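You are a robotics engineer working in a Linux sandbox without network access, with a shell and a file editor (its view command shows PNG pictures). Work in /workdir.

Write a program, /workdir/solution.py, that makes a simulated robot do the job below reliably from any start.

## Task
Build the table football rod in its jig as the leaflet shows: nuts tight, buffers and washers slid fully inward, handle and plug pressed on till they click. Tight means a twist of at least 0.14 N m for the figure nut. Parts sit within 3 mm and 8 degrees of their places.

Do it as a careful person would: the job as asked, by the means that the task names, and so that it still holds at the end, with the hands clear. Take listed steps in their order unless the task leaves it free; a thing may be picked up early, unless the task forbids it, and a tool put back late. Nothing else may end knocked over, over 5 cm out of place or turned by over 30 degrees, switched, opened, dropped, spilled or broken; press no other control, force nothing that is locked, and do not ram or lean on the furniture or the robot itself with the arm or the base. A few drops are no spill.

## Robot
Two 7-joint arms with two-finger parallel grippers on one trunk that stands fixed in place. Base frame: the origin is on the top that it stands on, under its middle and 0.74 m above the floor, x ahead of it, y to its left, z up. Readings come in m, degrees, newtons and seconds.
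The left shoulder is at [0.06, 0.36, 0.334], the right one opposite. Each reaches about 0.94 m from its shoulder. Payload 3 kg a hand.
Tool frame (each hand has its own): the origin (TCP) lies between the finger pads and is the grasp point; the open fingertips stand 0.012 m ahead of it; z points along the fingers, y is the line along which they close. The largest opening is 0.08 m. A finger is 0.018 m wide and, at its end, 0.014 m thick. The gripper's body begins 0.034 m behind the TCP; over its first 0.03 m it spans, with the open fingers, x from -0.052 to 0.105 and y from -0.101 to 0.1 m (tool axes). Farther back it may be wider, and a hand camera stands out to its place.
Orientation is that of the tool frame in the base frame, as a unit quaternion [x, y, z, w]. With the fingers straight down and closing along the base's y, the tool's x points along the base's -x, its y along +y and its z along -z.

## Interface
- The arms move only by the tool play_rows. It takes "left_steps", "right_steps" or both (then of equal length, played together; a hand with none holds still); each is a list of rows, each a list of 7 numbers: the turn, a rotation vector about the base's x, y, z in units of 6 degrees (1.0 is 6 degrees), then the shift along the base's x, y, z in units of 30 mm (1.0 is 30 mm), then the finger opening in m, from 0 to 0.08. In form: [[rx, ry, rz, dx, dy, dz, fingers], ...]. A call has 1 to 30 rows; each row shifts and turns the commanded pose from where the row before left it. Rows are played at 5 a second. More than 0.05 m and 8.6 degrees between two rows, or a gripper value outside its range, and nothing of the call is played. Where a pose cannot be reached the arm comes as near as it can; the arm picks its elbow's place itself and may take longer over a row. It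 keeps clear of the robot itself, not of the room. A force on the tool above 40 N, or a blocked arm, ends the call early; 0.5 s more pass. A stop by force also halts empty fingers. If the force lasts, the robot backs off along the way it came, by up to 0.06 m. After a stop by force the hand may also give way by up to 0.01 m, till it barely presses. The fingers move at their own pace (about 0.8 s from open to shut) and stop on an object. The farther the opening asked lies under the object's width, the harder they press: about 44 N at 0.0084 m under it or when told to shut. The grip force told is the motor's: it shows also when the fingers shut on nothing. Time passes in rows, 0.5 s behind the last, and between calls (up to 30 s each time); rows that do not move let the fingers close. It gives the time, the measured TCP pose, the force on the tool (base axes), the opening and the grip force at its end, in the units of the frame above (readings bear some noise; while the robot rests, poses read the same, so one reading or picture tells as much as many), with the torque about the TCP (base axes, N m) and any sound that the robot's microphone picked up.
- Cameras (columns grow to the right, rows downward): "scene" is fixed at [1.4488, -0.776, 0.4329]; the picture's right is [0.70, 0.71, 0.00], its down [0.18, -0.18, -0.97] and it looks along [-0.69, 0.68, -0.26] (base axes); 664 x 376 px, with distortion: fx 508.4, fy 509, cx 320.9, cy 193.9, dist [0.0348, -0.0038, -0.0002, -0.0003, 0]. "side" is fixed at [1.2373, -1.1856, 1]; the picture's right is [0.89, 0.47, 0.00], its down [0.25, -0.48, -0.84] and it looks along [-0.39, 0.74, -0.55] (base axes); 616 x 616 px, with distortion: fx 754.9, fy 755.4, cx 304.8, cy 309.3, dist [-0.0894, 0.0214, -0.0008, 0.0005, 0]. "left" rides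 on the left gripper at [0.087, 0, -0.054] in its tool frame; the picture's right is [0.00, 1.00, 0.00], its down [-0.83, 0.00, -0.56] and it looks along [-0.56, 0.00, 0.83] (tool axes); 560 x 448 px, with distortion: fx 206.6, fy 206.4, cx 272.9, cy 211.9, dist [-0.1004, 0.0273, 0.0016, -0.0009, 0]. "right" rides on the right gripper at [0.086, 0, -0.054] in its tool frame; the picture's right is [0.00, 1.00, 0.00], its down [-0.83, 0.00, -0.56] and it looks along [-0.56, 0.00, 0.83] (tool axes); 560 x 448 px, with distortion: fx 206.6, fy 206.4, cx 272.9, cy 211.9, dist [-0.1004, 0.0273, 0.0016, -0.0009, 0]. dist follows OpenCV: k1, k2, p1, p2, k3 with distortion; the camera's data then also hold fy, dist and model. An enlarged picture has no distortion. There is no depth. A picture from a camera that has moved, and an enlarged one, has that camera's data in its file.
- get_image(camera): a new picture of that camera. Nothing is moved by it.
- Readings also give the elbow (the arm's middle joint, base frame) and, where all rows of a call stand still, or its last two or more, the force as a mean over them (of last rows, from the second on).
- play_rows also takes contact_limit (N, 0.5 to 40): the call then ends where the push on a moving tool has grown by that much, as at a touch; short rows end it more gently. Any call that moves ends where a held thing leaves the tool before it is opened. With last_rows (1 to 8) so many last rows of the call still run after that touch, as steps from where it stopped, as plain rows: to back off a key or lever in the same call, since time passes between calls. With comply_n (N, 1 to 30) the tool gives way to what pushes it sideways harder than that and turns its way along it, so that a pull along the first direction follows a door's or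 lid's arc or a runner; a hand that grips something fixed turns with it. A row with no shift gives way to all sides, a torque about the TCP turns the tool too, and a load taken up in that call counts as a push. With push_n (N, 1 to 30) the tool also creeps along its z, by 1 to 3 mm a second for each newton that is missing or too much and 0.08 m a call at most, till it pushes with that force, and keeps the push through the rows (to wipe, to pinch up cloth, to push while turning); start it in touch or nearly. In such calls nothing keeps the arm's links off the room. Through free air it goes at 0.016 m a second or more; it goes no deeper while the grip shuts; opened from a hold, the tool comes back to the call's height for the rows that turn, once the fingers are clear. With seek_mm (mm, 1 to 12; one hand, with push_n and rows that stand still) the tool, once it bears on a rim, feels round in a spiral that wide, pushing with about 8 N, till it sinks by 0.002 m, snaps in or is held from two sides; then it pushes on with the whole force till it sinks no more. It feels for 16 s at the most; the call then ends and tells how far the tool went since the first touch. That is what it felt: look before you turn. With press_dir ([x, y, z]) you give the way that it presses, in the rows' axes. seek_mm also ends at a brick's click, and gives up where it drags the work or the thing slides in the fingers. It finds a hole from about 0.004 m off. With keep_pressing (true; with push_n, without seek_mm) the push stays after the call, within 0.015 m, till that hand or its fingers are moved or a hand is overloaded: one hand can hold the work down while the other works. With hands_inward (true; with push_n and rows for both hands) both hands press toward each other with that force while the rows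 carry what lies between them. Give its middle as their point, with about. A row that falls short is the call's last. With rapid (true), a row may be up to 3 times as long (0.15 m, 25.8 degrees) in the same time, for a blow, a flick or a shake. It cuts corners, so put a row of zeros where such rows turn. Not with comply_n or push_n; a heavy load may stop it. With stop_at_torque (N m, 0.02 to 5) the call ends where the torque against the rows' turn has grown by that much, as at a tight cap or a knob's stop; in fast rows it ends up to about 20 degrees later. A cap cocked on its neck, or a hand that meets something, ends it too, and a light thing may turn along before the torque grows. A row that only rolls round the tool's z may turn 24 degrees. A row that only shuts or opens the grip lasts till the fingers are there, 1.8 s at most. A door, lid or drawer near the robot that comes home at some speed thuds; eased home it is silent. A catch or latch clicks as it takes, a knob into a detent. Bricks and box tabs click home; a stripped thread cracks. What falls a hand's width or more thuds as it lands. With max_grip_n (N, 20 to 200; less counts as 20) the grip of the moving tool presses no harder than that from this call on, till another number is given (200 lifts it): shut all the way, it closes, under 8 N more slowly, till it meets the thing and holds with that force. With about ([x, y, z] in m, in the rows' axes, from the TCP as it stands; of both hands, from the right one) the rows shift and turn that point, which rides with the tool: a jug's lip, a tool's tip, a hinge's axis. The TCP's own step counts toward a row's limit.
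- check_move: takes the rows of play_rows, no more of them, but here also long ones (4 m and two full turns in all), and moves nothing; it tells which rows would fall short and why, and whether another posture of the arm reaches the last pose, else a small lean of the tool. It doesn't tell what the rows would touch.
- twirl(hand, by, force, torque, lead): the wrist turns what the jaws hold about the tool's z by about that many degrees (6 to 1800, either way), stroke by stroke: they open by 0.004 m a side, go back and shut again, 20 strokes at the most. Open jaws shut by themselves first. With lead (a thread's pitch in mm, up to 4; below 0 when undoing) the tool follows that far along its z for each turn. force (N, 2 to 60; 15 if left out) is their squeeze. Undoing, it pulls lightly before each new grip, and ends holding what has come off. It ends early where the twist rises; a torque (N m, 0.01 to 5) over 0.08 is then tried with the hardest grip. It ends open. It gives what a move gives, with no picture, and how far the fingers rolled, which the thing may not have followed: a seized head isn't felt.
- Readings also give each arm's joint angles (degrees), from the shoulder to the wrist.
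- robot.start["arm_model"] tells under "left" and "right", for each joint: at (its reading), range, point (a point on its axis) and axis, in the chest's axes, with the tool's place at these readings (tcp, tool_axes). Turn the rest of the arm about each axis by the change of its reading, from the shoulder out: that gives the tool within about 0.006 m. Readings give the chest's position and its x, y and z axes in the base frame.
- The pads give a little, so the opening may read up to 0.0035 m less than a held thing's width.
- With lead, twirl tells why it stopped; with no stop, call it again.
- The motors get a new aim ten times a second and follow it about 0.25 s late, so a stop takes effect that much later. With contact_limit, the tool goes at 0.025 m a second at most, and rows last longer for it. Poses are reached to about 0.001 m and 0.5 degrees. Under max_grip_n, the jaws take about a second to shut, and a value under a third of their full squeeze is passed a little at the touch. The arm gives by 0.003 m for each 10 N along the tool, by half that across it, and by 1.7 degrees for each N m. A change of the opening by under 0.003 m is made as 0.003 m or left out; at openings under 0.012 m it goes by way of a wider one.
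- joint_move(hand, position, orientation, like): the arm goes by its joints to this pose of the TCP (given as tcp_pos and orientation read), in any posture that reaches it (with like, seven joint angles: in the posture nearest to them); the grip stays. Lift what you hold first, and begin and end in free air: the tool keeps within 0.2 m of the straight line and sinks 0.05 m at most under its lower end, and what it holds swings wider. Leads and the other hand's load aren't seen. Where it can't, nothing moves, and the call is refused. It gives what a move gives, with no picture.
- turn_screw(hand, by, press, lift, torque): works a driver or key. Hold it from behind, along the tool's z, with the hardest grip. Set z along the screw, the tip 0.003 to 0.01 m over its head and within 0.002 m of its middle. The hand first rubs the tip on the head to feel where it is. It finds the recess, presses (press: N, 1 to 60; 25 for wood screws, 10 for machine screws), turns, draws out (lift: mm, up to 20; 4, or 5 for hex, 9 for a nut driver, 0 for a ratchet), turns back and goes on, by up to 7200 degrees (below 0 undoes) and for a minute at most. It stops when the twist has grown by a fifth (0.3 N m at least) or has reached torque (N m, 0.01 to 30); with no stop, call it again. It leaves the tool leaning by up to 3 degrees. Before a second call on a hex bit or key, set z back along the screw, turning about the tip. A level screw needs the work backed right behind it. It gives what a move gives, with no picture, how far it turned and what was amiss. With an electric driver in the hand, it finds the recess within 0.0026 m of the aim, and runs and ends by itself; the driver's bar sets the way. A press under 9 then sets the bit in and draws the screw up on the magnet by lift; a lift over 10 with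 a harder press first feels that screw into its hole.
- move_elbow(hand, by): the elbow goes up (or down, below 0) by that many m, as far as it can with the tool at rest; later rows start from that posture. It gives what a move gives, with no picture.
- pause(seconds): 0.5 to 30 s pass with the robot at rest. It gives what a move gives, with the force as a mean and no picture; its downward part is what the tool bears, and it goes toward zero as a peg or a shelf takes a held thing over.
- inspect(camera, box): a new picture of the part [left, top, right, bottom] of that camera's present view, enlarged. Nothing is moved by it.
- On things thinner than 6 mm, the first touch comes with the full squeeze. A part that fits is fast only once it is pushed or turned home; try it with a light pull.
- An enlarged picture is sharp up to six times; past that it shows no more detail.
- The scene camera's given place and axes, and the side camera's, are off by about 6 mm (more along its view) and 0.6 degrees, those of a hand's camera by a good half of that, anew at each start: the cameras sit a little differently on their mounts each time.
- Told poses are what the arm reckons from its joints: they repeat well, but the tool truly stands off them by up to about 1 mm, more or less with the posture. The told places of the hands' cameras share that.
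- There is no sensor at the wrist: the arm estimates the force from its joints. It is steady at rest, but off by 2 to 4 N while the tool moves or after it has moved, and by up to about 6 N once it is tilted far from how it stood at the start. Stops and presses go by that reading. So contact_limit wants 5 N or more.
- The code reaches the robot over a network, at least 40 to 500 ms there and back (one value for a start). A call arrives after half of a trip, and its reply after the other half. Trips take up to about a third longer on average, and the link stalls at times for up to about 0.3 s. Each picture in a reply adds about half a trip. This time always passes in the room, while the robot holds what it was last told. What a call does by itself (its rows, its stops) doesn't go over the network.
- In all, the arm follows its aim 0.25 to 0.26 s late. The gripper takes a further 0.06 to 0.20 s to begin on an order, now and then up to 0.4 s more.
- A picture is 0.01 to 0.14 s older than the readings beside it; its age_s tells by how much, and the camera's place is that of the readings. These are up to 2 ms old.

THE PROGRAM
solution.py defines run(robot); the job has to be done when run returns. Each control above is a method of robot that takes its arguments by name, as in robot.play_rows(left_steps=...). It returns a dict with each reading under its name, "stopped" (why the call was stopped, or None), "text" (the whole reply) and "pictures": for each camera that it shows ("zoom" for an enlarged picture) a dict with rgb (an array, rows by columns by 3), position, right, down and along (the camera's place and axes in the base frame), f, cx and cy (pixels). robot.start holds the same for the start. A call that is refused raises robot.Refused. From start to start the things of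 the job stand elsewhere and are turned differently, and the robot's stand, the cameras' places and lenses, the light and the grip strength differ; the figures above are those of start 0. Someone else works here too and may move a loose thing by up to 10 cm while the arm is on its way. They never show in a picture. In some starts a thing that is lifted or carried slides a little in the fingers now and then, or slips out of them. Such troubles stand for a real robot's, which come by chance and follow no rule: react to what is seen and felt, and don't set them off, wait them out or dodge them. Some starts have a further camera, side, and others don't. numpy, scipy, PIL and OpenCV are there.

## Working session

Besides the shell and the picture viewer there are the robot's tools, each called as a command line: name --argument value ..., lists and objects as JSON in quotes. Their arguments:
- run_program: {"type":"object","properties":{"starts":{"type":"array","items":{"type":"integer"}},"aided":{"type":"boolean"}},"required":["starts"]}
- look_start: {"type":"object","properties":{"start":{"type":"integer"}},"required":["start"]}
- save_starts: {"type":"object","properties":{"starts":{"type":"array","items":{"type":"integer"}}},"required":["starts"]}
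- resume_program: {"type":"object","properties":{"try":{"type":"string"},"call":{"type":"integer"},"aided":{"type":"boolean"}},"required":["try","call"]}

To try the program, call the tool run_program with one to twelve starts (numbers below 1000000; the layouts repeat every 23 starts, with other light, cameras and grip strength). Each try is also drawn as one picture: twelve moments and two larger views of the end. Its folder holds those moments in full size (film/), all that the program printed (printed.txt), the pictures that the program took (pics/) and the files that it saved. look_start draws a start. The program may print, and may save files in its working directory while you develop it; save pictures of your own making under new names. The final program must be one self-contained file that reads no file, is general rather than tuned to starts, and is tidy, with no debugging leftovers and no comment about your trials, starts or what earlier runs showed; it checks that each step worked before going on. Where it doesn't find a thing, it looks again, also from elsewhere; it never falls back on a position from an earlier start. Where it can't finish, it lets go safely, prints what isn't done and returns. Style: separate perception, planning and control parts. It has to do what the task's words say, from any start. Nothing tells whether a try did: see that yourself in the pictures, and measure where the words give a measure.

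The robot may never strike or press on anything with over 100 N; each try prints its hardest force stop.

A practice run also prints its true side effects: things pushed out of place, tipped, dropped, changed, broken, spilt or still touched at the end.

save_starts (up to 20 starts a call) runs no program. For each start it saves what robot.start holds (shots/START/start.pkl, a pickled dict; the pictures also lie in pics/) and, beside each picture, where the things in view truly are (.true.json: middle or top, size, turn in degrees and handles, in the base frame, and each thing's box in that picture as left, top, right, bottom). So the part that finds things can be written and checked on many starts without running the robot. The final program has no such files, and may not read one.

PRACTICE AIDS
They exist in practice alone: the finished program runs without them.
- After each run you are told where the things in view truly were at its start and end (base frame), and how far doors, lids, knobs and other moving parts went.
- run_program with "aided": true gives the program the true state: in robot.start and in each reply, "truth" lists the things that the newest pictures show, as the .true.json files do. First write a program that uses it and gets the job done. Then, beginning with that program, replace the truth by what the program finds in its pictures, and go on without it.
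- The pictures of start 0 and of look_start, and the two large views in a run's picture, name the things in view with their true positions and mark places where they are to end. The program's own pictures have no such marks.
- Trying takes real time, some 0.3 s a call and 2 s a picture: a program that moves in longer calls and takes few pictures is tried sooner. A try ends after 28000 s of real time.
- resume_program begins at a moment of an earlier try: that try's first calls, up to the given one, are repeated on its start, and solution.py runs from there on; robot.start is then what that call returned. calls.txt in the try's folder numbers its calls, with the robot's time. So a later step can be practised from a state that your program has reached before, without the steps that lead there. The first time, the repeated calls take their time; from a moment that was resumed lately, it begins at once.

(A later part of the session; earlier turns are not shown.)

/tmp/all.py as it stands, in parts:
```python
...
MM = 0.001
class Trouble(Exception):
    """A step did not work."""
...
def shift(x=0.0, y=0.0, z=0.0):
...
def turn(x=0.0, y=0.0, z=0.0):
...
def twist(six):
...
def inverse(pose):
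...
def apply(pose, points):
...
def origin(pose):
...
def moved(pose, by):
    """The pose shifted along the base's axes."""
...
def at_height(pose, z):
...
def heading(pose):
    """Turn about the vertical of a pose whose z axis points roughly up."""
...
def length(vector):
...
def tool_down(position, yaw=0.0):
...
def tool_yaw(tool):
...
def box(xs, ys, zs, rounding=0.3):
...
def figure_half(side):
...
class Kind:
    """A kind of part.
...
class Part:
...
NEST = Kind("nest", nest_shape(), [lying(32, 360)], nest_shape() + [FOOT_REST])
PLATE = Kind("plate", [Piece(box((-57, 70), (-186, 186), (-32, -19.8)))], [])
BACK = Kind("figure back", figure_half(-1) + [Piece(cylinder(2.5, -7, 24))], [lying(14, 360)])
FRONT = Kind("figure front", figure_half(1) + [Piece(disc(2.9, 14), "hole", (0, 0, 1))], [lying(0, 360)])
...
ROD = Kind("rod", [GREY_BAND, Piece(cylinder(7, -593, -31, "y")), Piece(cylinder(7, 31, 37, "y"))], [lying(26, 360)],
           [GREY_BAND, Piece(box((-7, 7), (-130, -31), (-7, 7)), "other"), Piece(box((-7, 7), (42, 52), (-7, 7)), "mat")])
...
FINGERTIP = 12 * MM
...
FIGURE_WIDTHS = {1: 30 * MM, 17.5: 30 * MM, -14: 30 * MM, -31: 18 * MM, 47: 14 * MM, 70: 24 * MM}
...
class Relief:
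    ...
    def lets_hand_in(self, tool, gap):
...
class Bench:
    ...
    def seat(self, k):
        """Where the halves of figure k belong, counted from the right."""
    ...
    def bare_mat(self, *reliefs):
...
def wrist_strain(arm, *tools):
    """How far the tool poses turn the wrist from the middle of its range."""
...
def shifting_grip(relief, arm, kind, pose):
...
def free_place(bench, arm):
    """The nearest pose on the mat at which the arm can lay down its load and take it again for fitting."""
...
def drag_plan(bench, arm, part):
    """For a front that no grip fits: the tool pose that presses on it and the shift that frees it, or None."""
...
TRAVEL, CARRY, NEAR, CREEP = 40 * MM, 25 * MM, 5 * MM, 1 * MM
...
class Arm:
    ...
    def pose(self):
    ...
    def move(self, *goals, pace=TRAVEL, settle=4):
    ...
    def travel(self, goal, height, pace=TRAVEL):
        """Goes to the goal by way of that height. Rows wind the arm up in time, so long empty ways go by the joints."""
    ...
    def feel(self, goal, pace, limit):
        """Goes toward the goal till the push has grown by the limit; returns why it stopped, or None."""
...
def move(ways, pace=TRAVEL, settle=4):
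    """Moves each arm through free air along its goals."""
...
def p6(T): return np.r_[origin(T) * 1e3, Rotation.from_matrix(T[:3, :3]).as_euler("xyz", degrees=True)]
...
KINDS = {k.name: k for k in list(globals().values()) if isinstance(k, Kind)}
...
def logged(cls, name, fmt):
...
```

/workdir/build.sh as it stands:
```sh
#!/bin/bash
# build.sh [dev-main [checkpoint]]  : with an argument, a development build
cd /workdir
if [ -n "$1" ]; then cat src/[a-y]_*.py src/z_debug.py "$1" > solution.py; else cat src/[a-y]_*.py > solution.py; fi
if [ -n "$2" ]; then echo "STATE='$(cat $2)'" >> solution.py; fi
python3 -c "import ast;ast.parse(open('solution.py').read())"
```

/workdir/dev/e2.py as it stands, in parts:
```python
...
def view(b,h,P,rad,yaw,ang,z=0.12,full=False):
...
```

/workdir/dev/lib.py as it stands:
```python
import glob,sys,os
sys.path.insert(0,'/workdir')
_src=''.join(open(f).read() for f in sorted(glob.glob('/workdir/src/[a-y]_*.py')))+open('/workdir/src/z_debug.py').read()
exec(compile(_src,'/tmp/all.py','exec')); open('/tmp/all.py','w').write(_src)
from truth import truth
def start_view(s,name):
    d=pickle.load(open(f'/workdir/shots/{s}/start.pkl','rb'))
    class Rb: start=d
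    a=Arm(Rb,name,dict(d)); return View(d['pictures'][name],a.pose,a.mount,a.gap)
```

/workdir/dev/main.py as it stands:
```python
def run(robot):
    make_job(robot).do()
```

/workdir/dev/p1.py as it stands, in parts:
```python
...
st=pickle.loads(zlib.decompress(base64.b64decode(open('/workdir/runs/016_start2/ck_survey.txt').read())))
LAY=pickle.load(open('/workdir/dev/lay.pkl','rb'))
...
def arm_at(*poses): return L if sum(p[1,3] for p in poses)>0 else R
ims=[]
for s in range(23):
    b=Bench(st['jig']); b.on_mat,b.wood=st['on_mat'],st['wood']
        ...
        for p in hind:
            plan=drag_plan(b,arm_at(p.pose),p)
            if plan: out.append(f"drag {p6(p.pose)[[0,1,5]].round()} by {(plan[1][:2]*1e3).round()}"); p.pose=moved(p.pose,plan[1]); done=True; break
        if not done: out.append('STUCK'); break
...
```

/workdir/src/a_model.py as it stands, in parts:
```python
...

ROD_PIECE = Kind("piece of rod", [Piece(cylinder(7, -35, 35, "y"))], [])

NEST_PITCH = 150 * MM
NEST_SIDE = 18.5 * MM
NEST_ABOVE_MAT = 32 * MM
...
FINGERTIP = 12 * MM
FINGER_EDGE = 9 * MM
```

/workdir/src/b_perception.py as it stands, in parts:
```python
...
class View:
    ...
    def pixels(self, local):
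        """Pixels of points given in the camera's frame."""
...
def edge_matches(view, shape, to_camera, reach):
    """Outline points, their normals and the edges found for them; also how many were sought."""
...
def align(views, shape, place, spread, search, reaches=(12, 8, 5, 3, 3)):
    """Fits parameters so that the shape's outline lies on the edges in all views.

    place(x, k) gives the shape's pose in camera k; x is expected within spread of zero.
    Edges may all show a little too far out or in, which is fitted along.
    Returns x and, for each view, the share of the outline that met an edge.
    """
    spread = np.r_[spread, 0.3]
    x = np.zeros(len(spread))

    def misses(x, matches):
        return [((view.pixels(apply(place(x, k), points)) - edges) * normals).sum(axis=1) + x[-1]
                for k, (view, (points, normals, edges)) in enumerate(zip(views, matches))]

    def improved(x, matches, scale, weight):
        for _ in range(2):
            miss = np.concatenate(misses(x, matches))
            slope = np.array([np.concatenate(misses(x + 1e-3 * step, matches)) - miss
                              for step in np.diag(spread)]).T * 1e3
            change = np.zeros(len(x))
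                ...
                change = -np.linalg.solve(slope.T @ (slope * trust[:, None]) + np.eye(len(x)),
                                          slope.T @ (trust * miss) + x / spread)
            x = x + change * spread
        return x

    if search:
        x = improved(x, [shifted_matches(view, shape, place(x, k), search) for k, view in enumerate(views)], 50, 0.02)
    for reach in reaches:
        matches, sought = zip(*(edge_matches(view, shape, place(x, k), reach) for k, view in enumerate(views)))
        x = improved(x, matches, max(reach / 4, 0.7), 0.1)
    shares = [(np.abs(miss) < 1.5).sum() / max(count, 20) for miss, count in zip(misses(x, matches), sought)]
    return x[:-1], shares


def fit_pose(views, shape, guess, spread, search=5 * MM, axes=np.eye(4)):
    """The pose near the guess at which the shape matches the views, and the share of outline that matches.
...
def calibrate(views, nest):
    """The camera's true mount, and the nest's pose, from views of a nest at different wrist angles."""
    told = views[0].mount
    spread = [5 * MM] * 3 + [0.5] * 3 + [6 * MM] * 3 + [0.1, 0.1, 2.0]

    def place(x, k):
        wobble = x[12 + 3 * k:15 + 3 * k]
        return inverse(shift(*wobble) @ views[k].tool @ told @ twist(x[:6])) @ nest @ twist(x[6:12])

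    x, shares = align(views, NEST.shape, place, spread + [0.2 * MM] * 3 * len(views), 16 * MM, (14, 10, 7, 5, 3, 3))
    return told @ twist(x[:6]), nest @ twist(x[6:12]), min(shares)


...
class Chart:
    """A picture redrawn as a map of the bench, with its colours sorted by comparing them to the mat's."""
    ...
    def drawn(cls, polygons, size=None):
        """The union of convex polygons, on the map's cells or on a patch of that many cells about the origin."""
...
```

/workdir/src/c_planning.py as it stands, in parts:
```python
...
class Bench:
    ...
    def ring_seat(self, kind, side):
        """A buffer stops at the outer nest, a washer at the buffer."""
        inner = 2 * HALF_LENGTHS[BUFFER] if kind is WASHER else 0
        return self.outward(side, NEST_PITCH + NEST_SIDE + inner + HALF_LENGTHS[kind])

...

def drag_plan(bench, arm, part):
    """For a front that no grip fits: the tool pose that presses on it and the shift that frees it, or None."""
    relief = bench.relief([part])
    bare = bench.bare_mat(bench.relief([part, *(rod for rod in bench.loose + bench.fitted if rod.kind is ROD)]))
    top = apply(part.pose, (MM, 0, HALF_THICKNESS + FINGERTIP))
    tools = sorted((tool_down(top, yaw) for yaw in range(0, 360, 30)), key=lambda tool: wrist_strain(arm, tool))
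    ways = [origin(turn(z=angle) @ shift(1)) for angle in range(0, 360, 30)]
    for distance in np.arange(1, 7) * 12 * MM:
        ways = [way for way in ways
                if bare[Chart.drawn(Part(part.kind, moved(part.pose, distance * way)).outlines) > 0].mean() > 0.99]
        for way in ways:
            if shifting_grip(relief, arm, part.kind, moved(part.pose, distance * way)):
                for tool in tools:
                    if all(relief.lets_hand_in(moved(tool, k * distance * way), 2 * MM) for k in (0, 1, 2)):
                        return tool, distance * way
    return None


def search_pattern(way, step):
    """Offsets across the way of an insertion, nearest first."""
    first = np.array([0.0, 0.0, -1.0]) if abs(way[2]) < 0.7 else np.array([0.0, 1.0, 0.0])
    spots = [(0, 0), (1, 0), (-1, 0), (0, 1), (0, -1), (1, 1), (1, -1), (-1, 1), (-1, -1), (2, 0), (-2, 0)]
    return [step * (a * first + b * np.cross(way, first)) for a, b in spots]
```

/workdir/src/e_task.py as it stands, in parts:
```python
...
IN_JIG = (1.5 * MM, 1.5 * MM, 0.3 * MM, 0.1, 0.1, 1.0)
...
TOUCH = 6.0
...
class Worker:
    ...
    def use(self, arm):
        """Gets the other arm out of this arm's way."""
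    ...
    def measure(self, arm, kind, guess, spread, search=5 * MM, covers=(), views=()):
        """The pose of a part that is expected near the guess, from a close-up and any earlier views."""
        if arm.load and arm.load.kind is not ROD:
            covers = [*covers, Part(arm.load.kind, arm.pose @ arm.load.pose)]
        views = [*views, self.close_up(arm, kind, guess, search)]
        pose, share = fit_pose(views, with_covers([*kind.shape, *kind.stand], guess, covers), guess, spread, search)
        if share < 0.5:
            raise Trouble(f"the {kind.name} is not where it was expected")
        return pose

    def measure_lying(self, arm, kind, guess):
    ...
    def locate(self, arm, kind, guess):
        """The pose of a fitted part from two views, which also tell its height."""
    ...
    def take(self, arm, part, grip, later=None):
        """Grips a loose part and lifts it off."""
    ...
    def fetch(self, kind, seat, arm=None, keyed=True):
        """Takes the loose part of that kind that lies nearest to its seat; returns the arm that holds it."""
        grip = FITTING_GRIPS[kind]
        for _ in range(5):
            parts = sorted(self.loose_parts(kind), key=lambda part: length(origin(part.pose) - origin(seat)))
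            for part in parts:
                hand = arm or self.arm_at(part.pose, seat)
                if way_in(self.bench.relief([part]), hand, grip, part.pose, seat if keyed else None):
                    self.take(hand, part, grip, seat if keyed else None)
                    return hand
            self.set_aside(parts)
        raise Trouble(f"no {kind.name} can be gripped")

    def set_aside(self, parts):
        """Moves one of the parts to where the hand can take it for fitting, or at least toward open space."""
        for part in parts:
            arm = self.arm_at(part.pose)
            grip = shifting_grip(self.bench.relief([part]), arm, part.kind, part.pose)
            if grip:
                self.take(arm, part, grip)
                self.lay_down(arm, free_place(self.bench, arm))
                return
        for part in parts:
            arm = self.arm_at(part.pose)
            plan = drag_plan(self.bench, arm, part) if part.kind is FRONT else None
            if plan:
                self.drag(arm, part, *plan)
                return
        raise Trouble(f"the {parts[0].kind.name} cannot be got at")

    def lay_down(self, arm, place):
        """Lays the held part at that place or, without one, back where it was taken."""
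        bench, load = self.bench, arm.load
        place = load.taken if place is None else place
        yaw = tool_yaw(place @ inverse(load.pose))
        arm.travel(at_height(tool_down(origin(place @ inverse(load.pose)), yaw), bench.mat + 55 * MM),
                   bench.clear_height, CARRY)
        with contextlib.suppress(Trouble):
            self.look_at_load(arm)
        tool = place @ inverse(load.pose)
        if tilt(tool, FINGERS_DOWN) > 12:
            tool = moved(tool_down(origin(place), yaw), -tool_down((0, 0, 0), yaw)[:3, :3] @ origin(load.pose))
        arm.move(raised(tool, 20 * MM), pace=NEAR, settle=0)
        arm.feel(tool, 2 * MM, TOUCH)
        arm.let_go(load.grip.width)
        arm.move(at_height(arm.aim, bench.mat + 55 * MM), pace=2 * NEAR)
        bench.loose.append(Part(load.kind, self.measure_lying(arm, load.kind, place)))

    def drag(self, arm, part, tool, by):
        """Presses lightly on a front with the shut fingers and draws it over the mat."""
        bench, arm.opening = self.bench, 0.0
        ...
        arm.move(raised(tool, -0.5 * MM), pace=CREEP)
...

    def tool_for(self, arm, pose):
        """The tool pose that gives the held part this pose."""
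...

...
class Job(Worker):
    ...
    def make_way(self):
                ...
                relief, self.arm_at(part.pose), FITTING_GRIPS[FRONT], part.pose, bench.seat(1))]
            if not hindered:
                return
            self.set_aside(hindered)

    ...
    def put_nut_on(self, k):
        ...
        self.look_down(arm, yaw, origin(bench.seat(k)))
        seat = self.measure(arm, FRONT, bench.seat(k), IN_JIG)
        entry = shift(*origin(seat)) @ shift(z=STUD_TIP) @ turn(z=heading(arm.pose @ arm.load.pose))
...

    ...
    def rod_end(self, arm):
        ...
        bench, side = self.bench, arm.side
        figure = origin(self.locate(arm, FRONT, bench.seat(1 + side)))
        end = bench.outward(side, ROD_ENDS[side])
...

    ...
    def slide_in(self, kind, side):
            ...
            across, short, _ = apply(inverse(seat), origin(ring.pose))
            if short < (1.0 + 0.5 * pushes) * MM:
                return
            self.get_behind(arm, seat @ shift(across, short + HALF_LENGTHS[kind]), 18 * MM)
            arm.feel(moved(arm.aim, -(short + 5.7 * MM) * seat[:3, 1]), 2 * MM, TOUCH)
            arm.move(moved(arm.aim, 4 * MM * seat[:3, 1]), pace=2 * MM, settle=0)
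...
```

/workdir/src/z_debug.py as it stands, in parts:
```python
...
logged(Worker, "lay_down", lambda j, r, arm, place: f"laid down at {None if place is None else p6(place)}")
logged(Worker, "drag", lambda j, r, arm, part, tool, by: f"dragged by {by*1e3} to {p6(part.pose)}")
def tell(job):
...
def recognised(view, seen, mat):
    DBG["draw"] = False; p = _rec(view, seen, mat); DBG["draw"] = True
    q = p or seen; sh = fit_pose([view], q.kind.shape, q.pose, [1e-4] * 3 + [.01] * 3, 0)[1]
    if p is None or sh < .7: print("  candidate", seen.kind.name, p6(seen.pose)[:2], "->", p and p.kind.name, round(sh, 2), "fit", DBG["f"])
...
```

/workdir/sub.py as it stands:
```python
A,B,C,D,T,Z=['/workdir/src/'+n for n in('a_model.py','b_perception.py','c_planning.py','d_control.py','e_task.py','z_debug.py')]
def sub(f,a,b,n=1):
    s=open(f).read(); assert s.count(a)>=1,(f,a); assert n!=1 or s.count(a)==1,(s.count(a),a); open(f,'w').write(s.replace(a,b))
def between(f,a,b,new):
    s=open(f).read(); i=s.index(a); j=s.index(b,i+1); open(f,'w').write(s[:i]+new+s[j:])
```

View /workdir/m.png

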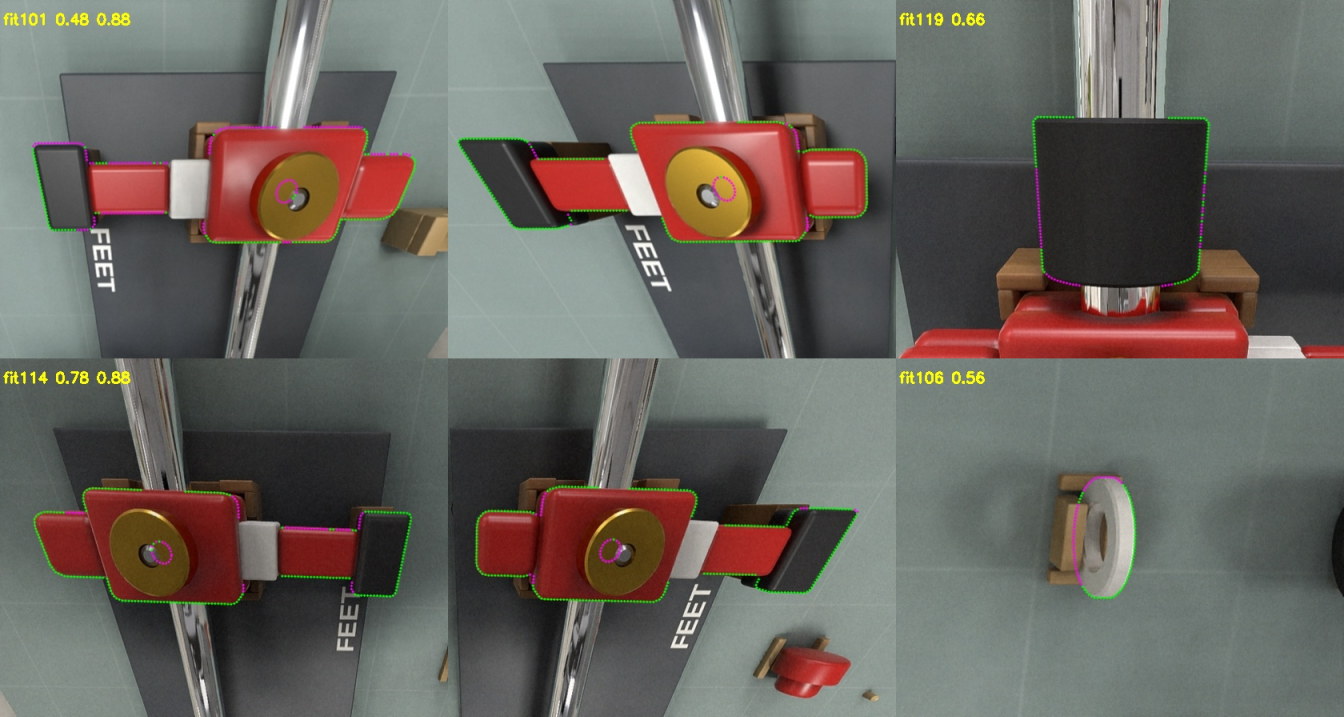

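```bash
cd /workdir && python3 - <<'E'
from sub import *
# wobble in align
sub(B,'''    Edges may all show a little too far out or in, which is fitted along.
    Returns x and, for each view, the share of the outline that met an edge.
    """
    spread = np.r_[spread, 0.3]
    x = np.zeros(len(spread))

    def misses(x, matches):
        return [((view.pixels(apply(place(x, k), points))''','''    Each view may stand a little off its told place, and edges may all show a little too far out or in.
    Returns x and, for each view, the share of the outline that met an edge.
    """
    count, wobbles = len(spread), len(views) > 1
    spread = np.r_[spread, [0.2 * MM] * 3 * len(views) * wobbles, 0.3]
    x = np.zeros(len(spread))

    def placed(x, k):
        return shift(*x[count + 3 * k:count + 3 * k + 3 * wobbles]) @ place(x, k)

    def misses(x, matches):
        return [((view.pixels(apply(placed(x, k), points))''')
sub(B,"edge_matches(view, shape, place(x, k), reach) for","edge_matches(view, shape, placed(x, k), reach) for")
sub(B,'''    shares = [(np.abs(miss) < 1.5).sum() / max(count, 20) for miss, count in zip(misses(x, matches), sought)]
    return x[:-1], shares''','''    shares = [(np.abs(miss) < 1.5).sum() / max(total, 20) for miss, total in zip(misses(x, matches), sought)]
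    return x[:count], shares''')
between(B,"    def place(x, k):\n        wobble","    return told @ twist",'''    def place(x, k):
        return inverse(views[k].tool @ told @ twist(x[:6])) @ nest @ twist(x[6:12])

    x, shares = align(views, NEST.shape, place, spread, 16 * MM, (14, 10, 7, 5, 3, 3))
''')
sub(A,'''ROD_PIECE = Kind(''','''FIGURE = Kind("figure", figure_half(1) + figure_half(-1), [])
ROD_PIECE = Kind(''')
sub(A,"NEST_SIDE = 18.5 * MM","RING_STOP = 19 * MM")
sub(C,"NEST_SIDE","RING_STOP")
sub(T,"self.locate(arm, FRONT,","self.locate(arm, FIGURE,")
sub(T,"seat = self.measure(arm, FRONT, bench.seat(k), IN_JIG)","seat = self.measure(arm, FIGURE, bench.seat(k), IN_JIG)")
sub(T,"if share < 0.5:","if share < 0.45:")
sub(T,"-(short + 5.7 * MM) * seat","-(short + 5 * MM) * seat")
sub(T,"if short < (1.0 + 0.5 * pushes) * MM:","if short < (1.1 + 0.3 * pushes) * MM:")
between(C,"def drag_plan","def search_pattern",'''def nudges(bench, part):
    """Ways to swing a figure half round by pushing its foot or head aside: (tool poses, push, pose after)."""
    for distance, (x, pivot), side in itertools.product((14, 22, 32), ((67, -7), (47, -12), (-31, 27)), (-1, 1)):
        width = FIGURE_WIDTHS[min(FIGURE_WIDTHS, key=lambda place: abs(place - x))]
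        swing = -side * np.degrees(np.arctan(distance / (x - pivot)))
        tools = [at_height(tool_down(apply(part.pose, (x * MM, side * (width / 2 + reach + 2 * MM), 0)),
                                     heading(part.pose) + yaw), bench.mat + FINGERTIP + 2 * MM)
                 for reach, yaws in ((FINGER_EDGE, ACROSS), (FINGER_BACK, (0, 180))) for yaw in yaws]
        yield (tools, -side * (distance + 2) * MM * part.pose[:3, 1],
               part.pose @ shift(pivot * MM) @ turn(z=swing) @ shift(-pivot * MM))


def nudge_plan(bench, arm, part):
    """For a figure half that no grip fits, the (tool pose, push, pose after) that frees it, or None."""
    relief = bench.relief([part])
    bare = bench.bare_mat(bench.relief([part, *(rod for rod in bench.loose + bench.fitted if rod.kind is ROD)]))
    bare |= Chart.drawn(part.outlines) > 0
    for tools, push, after in nudges(bench, part):
        if bare[Chart.drawn(Part(part.kind, after).outlines) > 0].mean() > 0.99 and shifting_grip(
                relief, arm, part.kind, after):
            for tool in sorted(tools, key=lambda tool: wrist_strain(arm, tool)):
                if wrist_strain(arm, tool) < 145 and all(
                        relief.lets_hand_in(moved(tool, k * push), 0) for k in (0, 0.5, 1)):
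                    return tool, push, after
    return None


''')
sub(A,"FINGER_EDGE = 9 * MM","FINGER_EDGE = 9 * MM\nFINGER_BACK = 14 * MM")
between(T,"    def drag(self","    def tool_for",'''    def nudge(self, arm, part, tool, push, after):
        """Pushes a figure half aside with the shut fingers."""
        bench, arm.opening = self.bench, 0.0
        self.use(arm).travel(at_height(tool, bench.mat + 55 * MM), bench.clear_height)
        change = self.measure_lying(arm, part.kind, part.pose) @ inverse(part.pose)
        tool = tool_down(origin(change @ tool), tool_yaw(change @ tool))
        arm.move(at_height(tool, bench.mat + 48 * MM), pace=NEAR)
        if arm.feel(tool, 3 * MM, TOUCH + 2):
            raise Trouble(f"the fingers met something beside the {part.kind.name}")
        arm.feel(moved(tool, push), 2 * MM, TOUCH)
        arm.move(moved(arm.aim, -2 * MM * push / length(push)), pace=2 * MM, settle=0)
        arm.move(at_height(arm.aim, bench.mat + 55 * MM), pace=NEAR)
        part.pose = self.measure(arm, part.kind, change @ after, (10 * MM, 10 * MM, 0.1 * MM, 0.1, 0.1, 15), 15 * MM)

''')
sub(T,'''            plan = drag_plan(self.bench, arm, part) if part.kind is FRONT else None
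            if plan:
                self.drag(arm, part, *plan)''','''            plan = nudge_plan(self.bench, arm, part) if part.kind in (BACK, FRONT) else None
            if plan:
                self.nudge(arm, part, *plan)''')
sub(Z,'''logged(Worker, "drag", lambda j, r, arm, part, tool, by: f"dragged by {by*1e3} to {p6(part.pose)}")''','''logged(Worker, "nudge", lambda j, r, arm, part, tool, by, after: f"nudged by {by*1e3} to {p6(part.pose)}")''')
sub(Z,"sh = fit_pose([view], q.kind.shape,","sh = fit_pose([view], [*q.kind.shape, *q.kind.stand],")
s=open('dev/p1.py').read()
s=s.replace('''plan=drag_plan(b,arm_at(p.pose),p)
            if plan: out.append(f"drag {p6(p.pose)[[0,1,5]].round()} by {(plan[1][:2]*1e3).round()}"); p.pose=moved(p.pose,plan[1]); done=True; break''','''plan=nudge_plan(b,arm_at(p.pose),p)
            if plan: out.append(f"nudge {p6(p.pose)[[0,1,5]].round()} by {(plan[1][:2]*1e3).round()}"); p.pose=plan[2]; done=True; break''')
s=s.replace("for s in range(23):",'''C=np.array([apply(T,(.0175,0,0)) for l in LAY.values() for T in l]); print(C.min(0),C.max(0))
def gap(a,b):
    A=Chart.drawn(a);Bm=Chart.drawn(b); return cv2.distanceTransform(1-A,cv2.DIST_L2,5)[Bm>0].min()*2
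fixed=[o for n,p in st['loose'] if n not in('figure front','rod') for o in Part(KINDS[n],p).outlines]+Part(PLATE,st['jig']).outlines
rest=[box((343,379),(270,290),(9,40))]
print('min gaps',[min(gap(Part(FRONT,T).outlines,o) for l in LAY.values() for T in l) for o in (fixed,rest)],min(gap(Part(FRONT,l[i]).outlines,Part(FRONT,l[i-1]).outlines) for l in LAY.values() for i in range(3)))
rng=np.random.default_rng(0); N=int(sys.argv[1]) if len(sys.argv)>1 else 0
for s in range(23,23+N):
    l=[]
    while len(l)<3:
        T=shift(rng.uniform(C[:,0].min()-.005,C[:,0].max()+.005),rng.uniform(C[:,1].min()-.005,C[:,1].max()+.005),.009)@turn(z=rng.uniform(0,360))@shift(-.0175); o=Part(FRONT,T).outlines
        if np.vstack(o)[:,0].max()<.70 and gap(o,fixed)>8 and gap(o,rest)>1 and all(gap(o,Part(FRONT,U).outlines)>8 for U in l): l.append(T)
    LAY[s]=l
for s in LAY:''')
open('dev/p1.py','w').write(s)
E
python3 dev/p1.py 150 > /tmp/p1.txt; head -2 /tmp/p1.txt; grep -c nudge /tmp/p1.txt; grep -E "^(2|11|19) " /tmp/p1.txt | cut -c1-300;  grep -E "STUCK|NOFIT|None" /tmp/p1.txt | cut -c1-250
```

```text
[0.39 0.15 0.01] [0.66 0.4  0.01]
min gaps [np.float32(16.0), np.float32(0.0)] 25.5752
2
2 0.7s move g1 [514. 305. -82.]->[552. 304. 180.]; nudge [389. 312. -79.] by [-16.  -3.]; move g70 [383. 310. -65.]->[400. 384.  90.]; L-131>-180; L-180>0; L-90>-180
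11 0.4s move g70 [395. 310. -75.]->[400. 384.  90.]; move g1 [579. 226. 173.]->[576. 224.  -0.]; L-0>0; L-177>0; L-90>-180
19 0.7s move g-31 [407. 251. 100.]->[416. 384.  90.]; move g1 [491. 305. -27.]->[552. 336. 180.]; L-30>0; L-180>0; L-90>-180
91 0.3s move g1 [428. 311. -39.]->[416. 400.  90.]; L-90>-180; NOFIT1; NOFIT2
117 0.4s move g1 [441. 353. 146.]->[416. 400.  90.]; STUCK; L-86>-180; L-90>-180; NOFIT2
136 0.1s L-192>0; NOFIT1; NOFIT2
```

```bash
cd /workdir && python3 - <<'E'
from sub import *
between(T,"    def set_aside(self","    def lay_down",'''    def set_aside(self, parts):
        """Moves one of the parts toward where the hand can take it for fitting; returns whether it found a way."""
        for part in parts:
            arm = self.arm_at(part.pose)
            grip = shifting_grip(self.bench.relief([part]), arm, part.kind, part.pose)
            if grip:
                self.take(arm, part, grip)
                self.lay_down(arm, free_place(self.bench, arm))
                return True
        for part in parts:
            arm = self.arm_at(part.pose)
            plan = nudge_plan(self.bench, arm, part) if part.kind in (BACK, FRONT) else None
            if plan:
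                self.nudge(arm, part, *plan)
                return True
        return False

''')
sub(T,'''            self.set_aside(parts)
        raise''','''            if not self.set_aside(parts):
                break
        raise''')
sub(T,'''            if not hindered:
                return
            self.set_aside(hindered)''','''            if not self.set_aside(hindered):
                return''')
E
sed -i 's/gap(o,fixed)>8/gap(o,fixed)>14/; s/outlines)>8 for U/outlines)>20 for U/' dev/p1.py; python3 dev/p1.py 400 > /tmp/p1.txt; grep -c nudge /tmp/p1.txt; grep -E "STUCK|NOFIT|None" /tmp/p1.txt | cut -c1-250; ./build.sh dev/main.py
```

```text
9
270 0.4s move g1 [ 552.  297. -138.]->[ 552.  296. -180.]; STUCK; L-50>-180; L-180>0; NOFIT2
406 0.4s move g1 [ 514.  394. -125.]->[512. 392.  90.]; STUCK; L-94>0; L-90>-180; NOFIT2
412 0.4s move g1 [483. 398. -83.]->[496. 400.  90.]; STUCK; L-163>-180; L-90>-180; NOFIT2
```

run_program --starts '[25,3,4,5]'

```text
start 25: the program ran to its end; ended at 394 s after 297 calls; force stops 0; side effects: none; picture: runs/037_start25/film.png
truly, at the start (base frame, m): figure back middle [0.62, -0.225, 0.028], turned 90.0 degrees; figure front middle [0.392, 0.295, 0.016], turned 11.0 degrees; figure back middle [0.62, -0.155, 0.028], turned 90.0 degrees; figure front middle [0.657, 0.286, 0.016], turned 139.0 degrees; figure back middle [0.62, -0.085, 0.028], turned 90.0 degrees; figure front middle [0.516, 0.288, 0.016], turned 8.0 degrees; football rod middle [0.361, 0.065, 0.035], turned 180.0 degrees; rod buffer middle [0.651, -0.315, 0.022], turned 180.0 degrees; rod washer middle [0.578, -0.315, 0.022], turned 0.0 degrees; rod buffer middle [0.581, 0.445, 0.022], turned 180.0 degrees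; rod washer middle [0.578, 0.375, 0.022], turned 0.0 degrees; figure nut middle [0.66, 0.01, 0.014], turned 90.0 degrees; figure nut middle [0.66, 0.06, 0.014], turned 90.0 degrees; figure nut middle [0.66, 0.11, 0.014], turned 90.0 degrees; rod handle middle [0.651, 0.43, 0.025], turned 180.0 degrees; handle plug middle [0.596, 0.081, 0.022], turned -124.0 degrees
truly, at the end (base frame, m): figure back middle [0.62, -0.225, 0.028], turned 90.0 degrees; figure front middle [0.394, 0.287, 0.016], turned 11.0 degrees; figure back middle [0.473, -0.155, 0.06], turned 90.0 degrees; figure front middle [0.657, 0.286, 0.016], turned 139.0 degrees; figure back middle [0.473, -0.005, 0.06], turned 90.0 degrees; figure front middle [0.535, 0.304, 0.016], turned -90.0 degrees; football rod middle [0.361, 0.065, 0.035], turned 180.0 degrees; rod buffer middle [0.651, -0.315, 0.022], turned 180.0 degrees; rod washer middle [0.578, -0.315, 0.022], turned 0.0 degrees; rod buffer middle [0.581, 0.445, 0.022], turned 180.0 degrees; rod washer middle [0.578, 0.375, 0.022], turned 0.0 degrees; figure nut middle [0.66, 0.01, 0.014], turned 90.0 degrees; figure nut middle [0.66, 0.06, 0.014], turned 90.0 degrees; figure nut middle [0.66, 0.11, 0.014], turned 90.0 degrees; rod handle middle [0.651, 0.43, 0.025], turned 180.0 degrees; handle plug middle [0.596, 0.081, 0.022], turned -126.0 degrees
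ront [388.27 311.67   9.24  -0.    -0.03 -78.32] d [-0.09  0.81  0.02 -0.03 -0.01  0.35] share 0.61 fit37
   [126 play_rows t=198.7] stopped in row 10 (left hand): touch; 
   feel left at [401.2 346.4  35.1] short [  0.38  -0.32 -11.88] F [-0.5  1.8  1.3] STOP
figure back 3: the fingers met something beside the figure front
  candidate figure front [595.63  81.4 ] -> None 0.04 fit 42
   measure figure front [388.08 311.06   9.23  -0.    -0.03 -78.42] d [-1.05  0.49  0.02 -0.03 -0.01  0.27] share 0.61 fit55
   [161 play_rows t=239.2] stopped in row 10 (left hand): touch; 
   feel left at [401.5 345.9  34.9] short [ -0.05  -0.45 -11.68] F [-0.9 -0.3  2.5] STOP
figure back 3: the fingers met something beside the figure front
  candidate figure front [593.59  81.39] -> None 0.03 fit 60
   measure figure front [387.98 310.73   9.23  -0.    -0.04 -78.46] d [-0.41  0.76  0.02 -0.03 -0.01  0.23] share 0.66 fit73
   [196 play_rows t=279.3] stopped in row 10 (left hand): touch; 
   feel left at [401.8 345.4  35. ] short [ -0.42  -0.28 -11.78] F [-0.6  1.6  2.4] STOP
figure back 3: the fingers met something beside the figure front
  candidate figure front [595.63  81.4 ] -> None 0.04 fit 78
   measure figure front [388.22 310.03   9.24  -0.    -0.04 -78.31] d [-0.42  0.09  0.02 -0.03 -0.01  0.28] share 0.61 fit91
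   [231 play_rows t=322.4] stopped in row 10 (left hand): touch; 
   feel left at [400.8 345.1  34.9] short [  0.72  -0.65 -11.68] F [-1.7  1.6  3.5] STOP
figure back 3: the fingers met something beside the figure front
  candidate figure front [595.62  81.41] -> None 0.04 fit 96
   measure figure front [387.83 309.66   9.24  -0.    -0.04 -78.26] d [-0.72  0.59  0.02 -0.04 -0.01  0.22] share 0.67 fit109
   [266 play_rows t=363.4] stopped in row 10 (left hand): touch; 
   feel left at [400.9 344.8  34.7] short [  0.21  -0.71 -11.48] F [-1.6  1.   3.1] STOP
figure back 3: the fingers met something beside the figure front
  candidate figure front [593.59  81.4 ] -> None 0.03 fit 114
  candidate washer [699.01 480.91] -> None 0.03 fit 122
Not done: figure back 3, rod, figure front 1, figure front 2, figure front 3, nut 1, tightening nut 1, nut 2, tightening nut 2, nut 3, tightening nut 3, right buffer, sliding the right buffer in, left buffer, sliding the left buffer in, right washer, sliding the right washer in, left washer, sliding the left washer in, handle, pressing the handle on, plug, pressing the plug in, checking the right rings, checking the left rings

start 3: the program ran to its end; ended at 1367 s after 540 calls; force stops 0; side effects: none; picture: runs/037_start3/film.png
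truly, at the start (base frame, m): figure back middle [0.62, -0.225, 0.028], turned 90.0 degrees; figure front middle [0.444, 0.245, 0.016], turned -67.0 degrees; figure back middle [0.62, -0.155, 0.028], turned 90.0 degrees; figure front middle [0.619, 0.199, 0.016], turned 67.0 degrees; figure back middle [0.62, -0.085, 0.028], turned 90.0 degrees; figure front middle [0.63, 0.303, 0.016], turned -87.0 degrees; football rod middle [0.361, 0.065, 0.035], turned 180.0 degrees; rod buffer middle [0.651, -0.315, 0.022], turned 180.0 degrees; rod washer middle [0.578, -0.315, 0.022], turned 0.0 degrees; rod buffer middle [0.581, 0.445, 0.022], turned 180.0 degrees; rod washer middle [0.578, 0.375, 0.022], turned 0.0 degrees; figure nut middle [0.66, 0.01, 0.014], turned 90.0 degrees; figure nut middle [0.66, 0.06, 0.014], turned 90.0 degrees; figure nut middle [0.66, 0.11, 0.014], turned 90.0 degrees; rod handle middle [0.651, 0.43, 0.025], turned 180.0 degrees; handle plug middle [0.596, 0.081, 0.022], turned -124.0 degrees
truly, at the end (base frame, m): figure back middle [0.472, 0.144, 0.06], turned 90.0 degrees; figure front middle [0.472, -0.005, 0.062], turned 90.0 degrees; figure back middle [0.472, -0.156, 0.06], turned 90.0 degrees; figure front middle [0.472, -0.156, 0.062], turned 90.0 degrees; figure back middle [0.472, -0.006, 0.06], turned 90.0 degrees; figure front middle [0.472, 0.144, 0.062], turned 90.0 degrees; football rod middle [0.455, 0.048, 0.055], turned 0.0 degrees; rod buffer middle [0.454, -0.185, 0.054], turned 180.0 degrees; rod washer middle [0.454, -0.198, 0.054], turned 0.0 degrees; rod buffer middle [0.455, 0.174, 0.054], turned 177.0 degrees; rod washer middle [0.455, 0.187, 0.054], turned 1.0 degrees; figure nut middle [0.454, -0.156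, 0.074], turned 66.0 degrees; figure nut middle [0.455, -0.006, 0.074], turned 68.0 degrees; figure nut middle [0.455, 0.144, 0.074], turned 22.0 degrees; rod handle middle [0.455, 0.353, 0.055], turned -180.0 degrees; handle plug middle [0.456, 0.405, 0.055], turned -180.0 degrees
.   -0.18] share 0.99 fit132
   rod end [455.09 364.06  54.61  -0.16   0.    -0.28]
   measure handle [650.87 429.02  25.39  -0.01  -0.    -0.07] d [-1.13 -0.75  0.   -0.01  0.    0.13] share 1.00 fit133
   feel left at [651.1 429.   29. ] short [-0.23  0.02  0.39] F [ 0.8 -0.3  1.2] 
   load [455.18 420.51  54.54  -0.35  -0.    -0.2 ] held [  0.22  -0.02   3.76 179.82   0.    90.2 ] gap 31.0 F [ 1.1 -0.2  1. ] share 1.00 fit134
   feel left at [454.9 406.   57.9] short [ 0.41 -0.17  0.35] F [1.  0.4 1.3] 
   load [454.88 406.25  54.21  -0.38   0.    -0.21] held [  0.26  -0.02   3.69 179.78  -0.    90.21] gap 31.0 F [1.  0.4 1.3] share 1.00 fit135
   feel left at [455.1 356.9  58.3] short [-0.02 -0.1   0.02] F [-0.2  0.2  0.2] 
   [487 play_rows t=1282.4] heard: snap
   keys {'heard': 'snap'}
   press at [455.4 352.6  58.5] F [-0.1  2.2  0.6] clicked True
== pressing the handle on (call 490 t 1287.5 v147 fit135)
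== plug (call 490 t 1287.5 v147 fit135)
   measure handle [455.4  353.06  54.54  -0.12  -0.    -0.25] d [ 0.59  0.18 -0.84 -0.12 -0.   -0.28] share 1.00 fit136
   measure plug [594.91  79.13  22.86  -2.63  -0.5   -1.27] d [-1.38 -0.26 -0.02 -0.07 -0.25 -1.75] share 0.99 fit137
   feel left at [595.4  89.7  27.2] short [-0.29  0.15  0.17] F [-0.1 -0.4  0.9] 
   load [455.73 419.17  54.91  -0.18   0.16  -0.2 ] held [-10.63   0.01   4.21 177.23   0.5   90.03] gap 25.4 F [ 0.4  0.5 -0.3] share 1.00 fit138
   feel left at [455.8 417.7  59.5] short [-0.1  -0.22 -0.38] F [ 0.3  1.5 -0.1] 
   load [455.77 407.27  54.71   0.16  -0.17  -0.16] held [-10.66   0.01   4.25 177.24   0.5   90.06] gap 25.4 F [ 0.3  1.5 -0.1] share 0.98 fit139
   [512 play_rows t=1322.2] heard: snap
   press at [455.8 413.6  59.2] F [0.3 1.7 0.8] clicked True
== pressing the plug in (call 515 t 1327.4 v152 fit139)
== checking the right rings (call 515 t 1327.4 v152 fit139)
   measure washer [ 454.06 -200.18   54.72    0.23    0.    179.8 ] d [-0.98 -1.91 -0.06 -0.23 -0.   -0.22] share 1.00 fit140
   feel right at [ 454.7 -215.9   58.3] short [-0.63 -0.28  0.08] F [-1.4  1.5  0.6] 
   feel right at [ 454.2 -209.3   58.1] short [-0.16  0.02  0.27] F [-0.2  0.8  0.9] 
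   measure washer [ 453.94 -198.27   54.74    0.32    0.    179.94] d [-1.11 -0.03 -0.04 -0.32 -0.   -0.08] share 1.00 fit141
== checking the left rings (call 529 t 1350.2 v154 fit141)
   measure washer [454.92 186.6   54.75   0.2   -0.    -0.21] d [ 0.04 -0.8  -0.03  0.2  -0.   -0.23] share 1.00 fit142
The rod is built.

start 4: the program ran to its end; ended at 700 s after 432 calls; force stops 0; side effects: none; picture: runs/037_start4/film.png
truly, at the start (base frame, m): figure back middle [0.62, -0.225, 0.028], turned 90.0 degrees; figure front middle [0.419, 0.224, 0.016], turned 83.0 degrees; figure back middle [0.62, -0.155, 0.028], turned 90.0 degrees; figure front middle [0.428, 0.318, 0.016], turned -73.0 degrees; figure back middle [0.62, -0.085, 0.028], turned 90.0 degrees; figure front middle [0.574, 0.271, 0.016], turned 167.0 degrees; football rod middle [0.361, 0.065, 0.035], turned 180.0 degrees; rod buffer middle [0.651, -0.315, 0.022], turned 180.0 degrees; rod washer middle [0.578, -0.315, 0.022], turned 0.0 degrees; rod buffer middle [0.581, 0.445, 0.022], turned 180.0 degrees; rod washer middle [0.578, 0.375, 0.022], turned 0.0 degrees; figure nut middle [0.66, 0.01, 0.014], turned 90.0 degrees; figure nut middle [0.66, 0.06, 0.014], turned 90.0 degrees; figure nut middle [0.66, 0.11, 0.014], turned 90.0 degrees; rod handle middle [0.651, 0.43, 0.025], turned 180.0 degrees; handle plug middle [0.596, 0.081, 0.022], turned -124.0 degrees
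truly, at the end (base frame, m): figure back middle [0.472, 0.145, 0.06], turned 90.0 degrees; figure front middle [0.4, 0.417, 0.016], turned 180.0 degrees; figure back middle [0.473, -0.005, 0.06], turned 90.0 degrees; figure front middle [0.525, 0.371, 0.016], turned 135.0 degrees; figure back middle [0.472, -0.155, 0.06], turned 90.0 degrees; figure front middle [0.574, 0.271, 0.016], turned 167.0 degrees; football rod middle [0.348, 0.065, 0.028], turned 0.0 degrees; rod buffer middle [0.651, -0.315, 0.022], turned 180.0 degrees; rod washer middle [0.578, -0.315, 0.022], turned 0.0 degrees; rod buffer middle [0.581, 0.445, 0.022], turned 180.0 degrees; rod washer middle [0.578, 0.375, 0.022], turned 0.0 degrees; figure nut middle [0.66, 0.01, 0.014], turned 90.0 degrees; figure nut middle [0.66, 0.06, 0.014], turned 90.0 degrees; figure nut middle [0.66, 0.11, 0.014], turned 90.0 degrees; rod handle middle [0.651, 0.43, 0.025], turned 180.0 degrees; handle plug middle [0.596, 0.081, 0.022], turned -127.0 degrees
9.04   0.    -0.    90.  ]
   measure figure back [ 602.34 -224.98   23.06   -0.      0.02    0.04] d [-0.18 -0.04 -0.   -0.    0.02  0.1 ] share 0.99 fit58
   feel right at [ 603.2 -225.4   23. ] short [0.14 0.42 0.56] F [ 0.8  2.  -0.3] 
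   [178 play_rows t=307.9] stopped in row 6 (right hand): the held thing left the tool; the commanded pose is now the measured one
figure back 3: a move was stopped: stopped in row 6 (right hand): the held thing left the tool; the commanded pose is now the measured one
  candidate rod [360.63 344.91] -> None 0.03 fit 59
  candidate rod [570.35 418.3 ] -> None 0.12 fit 60
  candidate figure front [595.62  83.41] -> None 0.04 fit 65
   measure figure back [ 602.   -230.75   23.06   -0.      0.02    2.73] d [-0.15  0.09  0.   -0.    0.01  0.02] share 0.99 fit78
   feel right at [ 603.3 -230.9   23.8] short [-0.31  0.2  -0.24] F [-0.1  1.4 -1.2] 
   measure nest [456.11 145.17  41.1   -0.     0.     0.08] d [ 0.25 -0.4   0.04 -0.    0.   -0.02] share 0.95 fit79
   load [454.81 145.06  68.27  -0.06   0.23   0.1 ] held [   1.49   -0.04    0.43 -179.95   -0.11 -179.99] gap 29.0 F [ 0.1 -0.5  0.1] share 1.00 fit80
   feel right at [456.6 145.6  55.6] short [ 0.   -0.4  -0.56] F [0.3 0.  1.9] 
   load [455.01 145.55  55.3    0.09   0.31   0.11] held [   1.59   -0.04    0.31 -179.91   -0.19 -179.99] gap 29.0 F [0.3 0.  1.9] share 0.90 fit81
   measure figure back [454.8  145.74  55.36  -0.     0.24   0.03] d [-0.31  0.58  0.26 -0.    0.24 -0.05] share 0.94 fit82
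== rod (call 227 t 382.9 v104 fit82)
rod: a hole of the rod does not show
  candidate washer [ 701.  -126.3] -> None 0.08 fit 98
rod: a hole of the rod does not show
  candidate figure front [595.62  83.41] -> None 0.03 fit 103
rod: a hole of the rod does not show
  candidate figure front [595.61  83.41] -> None 0.03 fit 119
rod: the fingers missed the rod
  candidate figure front [595.6   83.42] -> None 0.04 fit 135
rod: the fingers missed the rod
  candidate figure front [595.61  83.42] -> None 0.02 fit 151
  candidate washer [701.01  50.86] -> None 0.09 fit 163
Not done: rod, figure front 1, figure front 2, figure front 3, nut 1, tightening nut 1, nut 2, tightening nut 2, nut 3, tightening nut 3, right buffer, sliding the right buffer in, left buffer, sliding the left buffer in, right washer, sliding the right washer in, left washer, sliding the left washer in, handle, pressing the handle on, plug, pressing the plug in, checking the right rings, checking the left rings

start 5: the program ran to its end; ended at 789 s after 618 calls; force stops 0; side effects: none; picture: runs/037_start5/film.png
truly, at the start (base frame, m): figure back middle [0.62, -0.225, 0.028], turned 90.0 degrees; figure front middle [0.629, 0.154, 0.016], turned -88.0 degrees; figure back middle [0.62, -0.155, 0.028], turned 90.0 degrees; figure front middle [0.622, 0.217, 0.016], turned -92.0 degrees; figure back middle [0.62, -0.085, 0.028], turned 90.0 degrees; figure front middle [0.517, 0.313, 0.016], turned -165.0 degrees; football rod middle [0.361, 0.065, 0.035], turned 180.0 degrees; rod buffer middle [0.651, -0.315, 0.022], turned 180.0 degrees; rod washer middle [0.578, -0.315, 0.022], turned 0.0 degrees; rod buffer middle [0.581, 0.445, 0.022], turned 180.0 degrees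; rod washer middle [0.578, 0.375, 0.022], turned 0.0 degrees; figure nut middle [0.66, 0.01, 0.014], turned 90.0 degrees; figure nut middle [0.66, 0.06, 0.014], turned 90.0 degrees; figure nut middle [0.66, 0.11, 0.014], turned 90.0 degrees; rod handle middle [0.651, 0.43, 0.025], turned 180.0 degrees; handle plug middle [0.596, 0.081, 0.022], turned -124.0 degrees
truly, at the end (base frame, m): figure back middle [0.473, 0.145, 0.06], turned 90.0 degrees; figure front middle [0.474, -0.155, 0.062], turned 90.0 degrees; figure back middle [0.473, -0.155, 0.06], turned 90.0 degrees; figure front middle [0.474, -0.005, 0.062], turned 90.0 degrees; figure back middle [0.473, -0.005, 0.06], turned 90.0 degrees; figure front middle [0.473, 0.145, 0.062], turned 90.0 degrees; football rod middle [0.456, 0.05, 0.055], turned -180.0 degrees; rod buffer middle [0.651, -0.315, 0.022], turned 180.0 degrees; rod washer middle [0.578, -0.315, 0.022], turned 0.0 degrees; rod buffer middle [0.581, 0.445, 0.022], turned 180.0 degrees; rod washer middle [0.578, 0.375, 0.022], turned 0.0 degrees; figure nut middle [0.66, 0.01, 0.014], turned 90.0 degrees; figure nut middle [0.66, 0.06, 0.014], turned 90.0 degrees; figure nut middle [0.66, 0.11, 0.014], turned 90.0 degrees; rod handle middle [0.651, 0.43, 0.025], turned 180.0 degrees; handle plug middle [0.596, 0.081, 0.022], turned -126.0 degrees
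e washer [705.34 123.19] -> None 0.03 fit 192
  candidate washer [705.34 397.89] -> None 0.01 fit 193
  candidate washer [ 577.94 -315.95] -> washer 0.64 fit 195
  candidate washer [ 705.34 -355.76] -> None 0.03 fit 196
  candidate washer [ 705.34 -327.89] -> None 0.03 fit 197
  candidate washer [ 705.34 -292.06] -> None 0.03 fit 198
  candidate washer [ 705.34 -264.19] -> None 0.01 fit 199
  candidate washer [705.34 -71.11] -> None 0.06 fit 200
  candidate washer [ 705.34 -106.94] -> None 0.03 fit 201
  candidate handle [648.92 448.77] -> None 0.13 fit 202
  candidate handle [650.63 430.14] -> handle 0.67 fit 208
  candidate nut [660.14  10.33] -> None 0.0 fit 209
  candidate washer [705.44   7.94] -> None 0.06 fit 216
  candidate washer [705.44 -19.93] -> None 0.05 fit 217
  candidate washer [707.43  93.54] -> None 0.02 fit 218
figure front 3: no figure front was found
  candidate washer [575.95 374.  ] -> None 0.0 fit 236
  candidate washer [705.34 411.83] -> None 0.04 fit 237
  candidate washer [705.34 439.69] -> None 0.03 fit 238
  candidate washer [705.34 471.54] -> None 0.03 fit 239
  candidate washer [705.34 383.96] -> None 0.03 fit 240
  candidate washer [705.34 348.13] -> None 0.03 fit 241
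  candidate washer [578.36 375.38] -> washer 0.57 fit 242
  candidate washer [ 577.94 -315.95] -> washer 0.64 fit 244
  candidate washer [ 705.34 -359.74] -> None 0.03 fit 245
  candidate washer [ 705.34 -128.83] -> None 0.03 fit 246
  candidate washer [ 705.34 -313.96] -> None 0.07 fit 247
  candidate washer [ 705.34 -286.09] -> None 0.03 fit 248
  candidate washer [ 705.34 -156.7 ] -> None 0.05 fit 249
  candidate handle [650.89 446.8 ] -> None 0.17 fit 250
  candidate washer [310.45 233.81] -> None 0.01 fit 256
  candidate washer [310.45 205.95] -> None 0.01 fit 257
  candidate washer [310.45  72.58] -> None 0.0 fit 258
  candidate handle [650.39 429.69] -> handle 0.64 fit 259
  candidate nut [659.79  10.28] -> None 0.0 fit 260
  candidate washer [ 310.45 -138.32] -> None 0.0 fit 263
figure front 3: no figure front was found
  candidate figure front [595.61  81.41] -> None 0.02 fit 268
Not done: figure front 3, nut 1, tightening nut 1, nut 2, tightening nut 2, nut 3, tightening nut 3, right buffer, sliding the right buffer in, left buffer, sliding the left buffer in, right washer, sliding the right washer in, left washer, sliding the left washer in, handle, pressing the handle on, plug, pressing the plug in, checking the right rings, checking the left rings
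```

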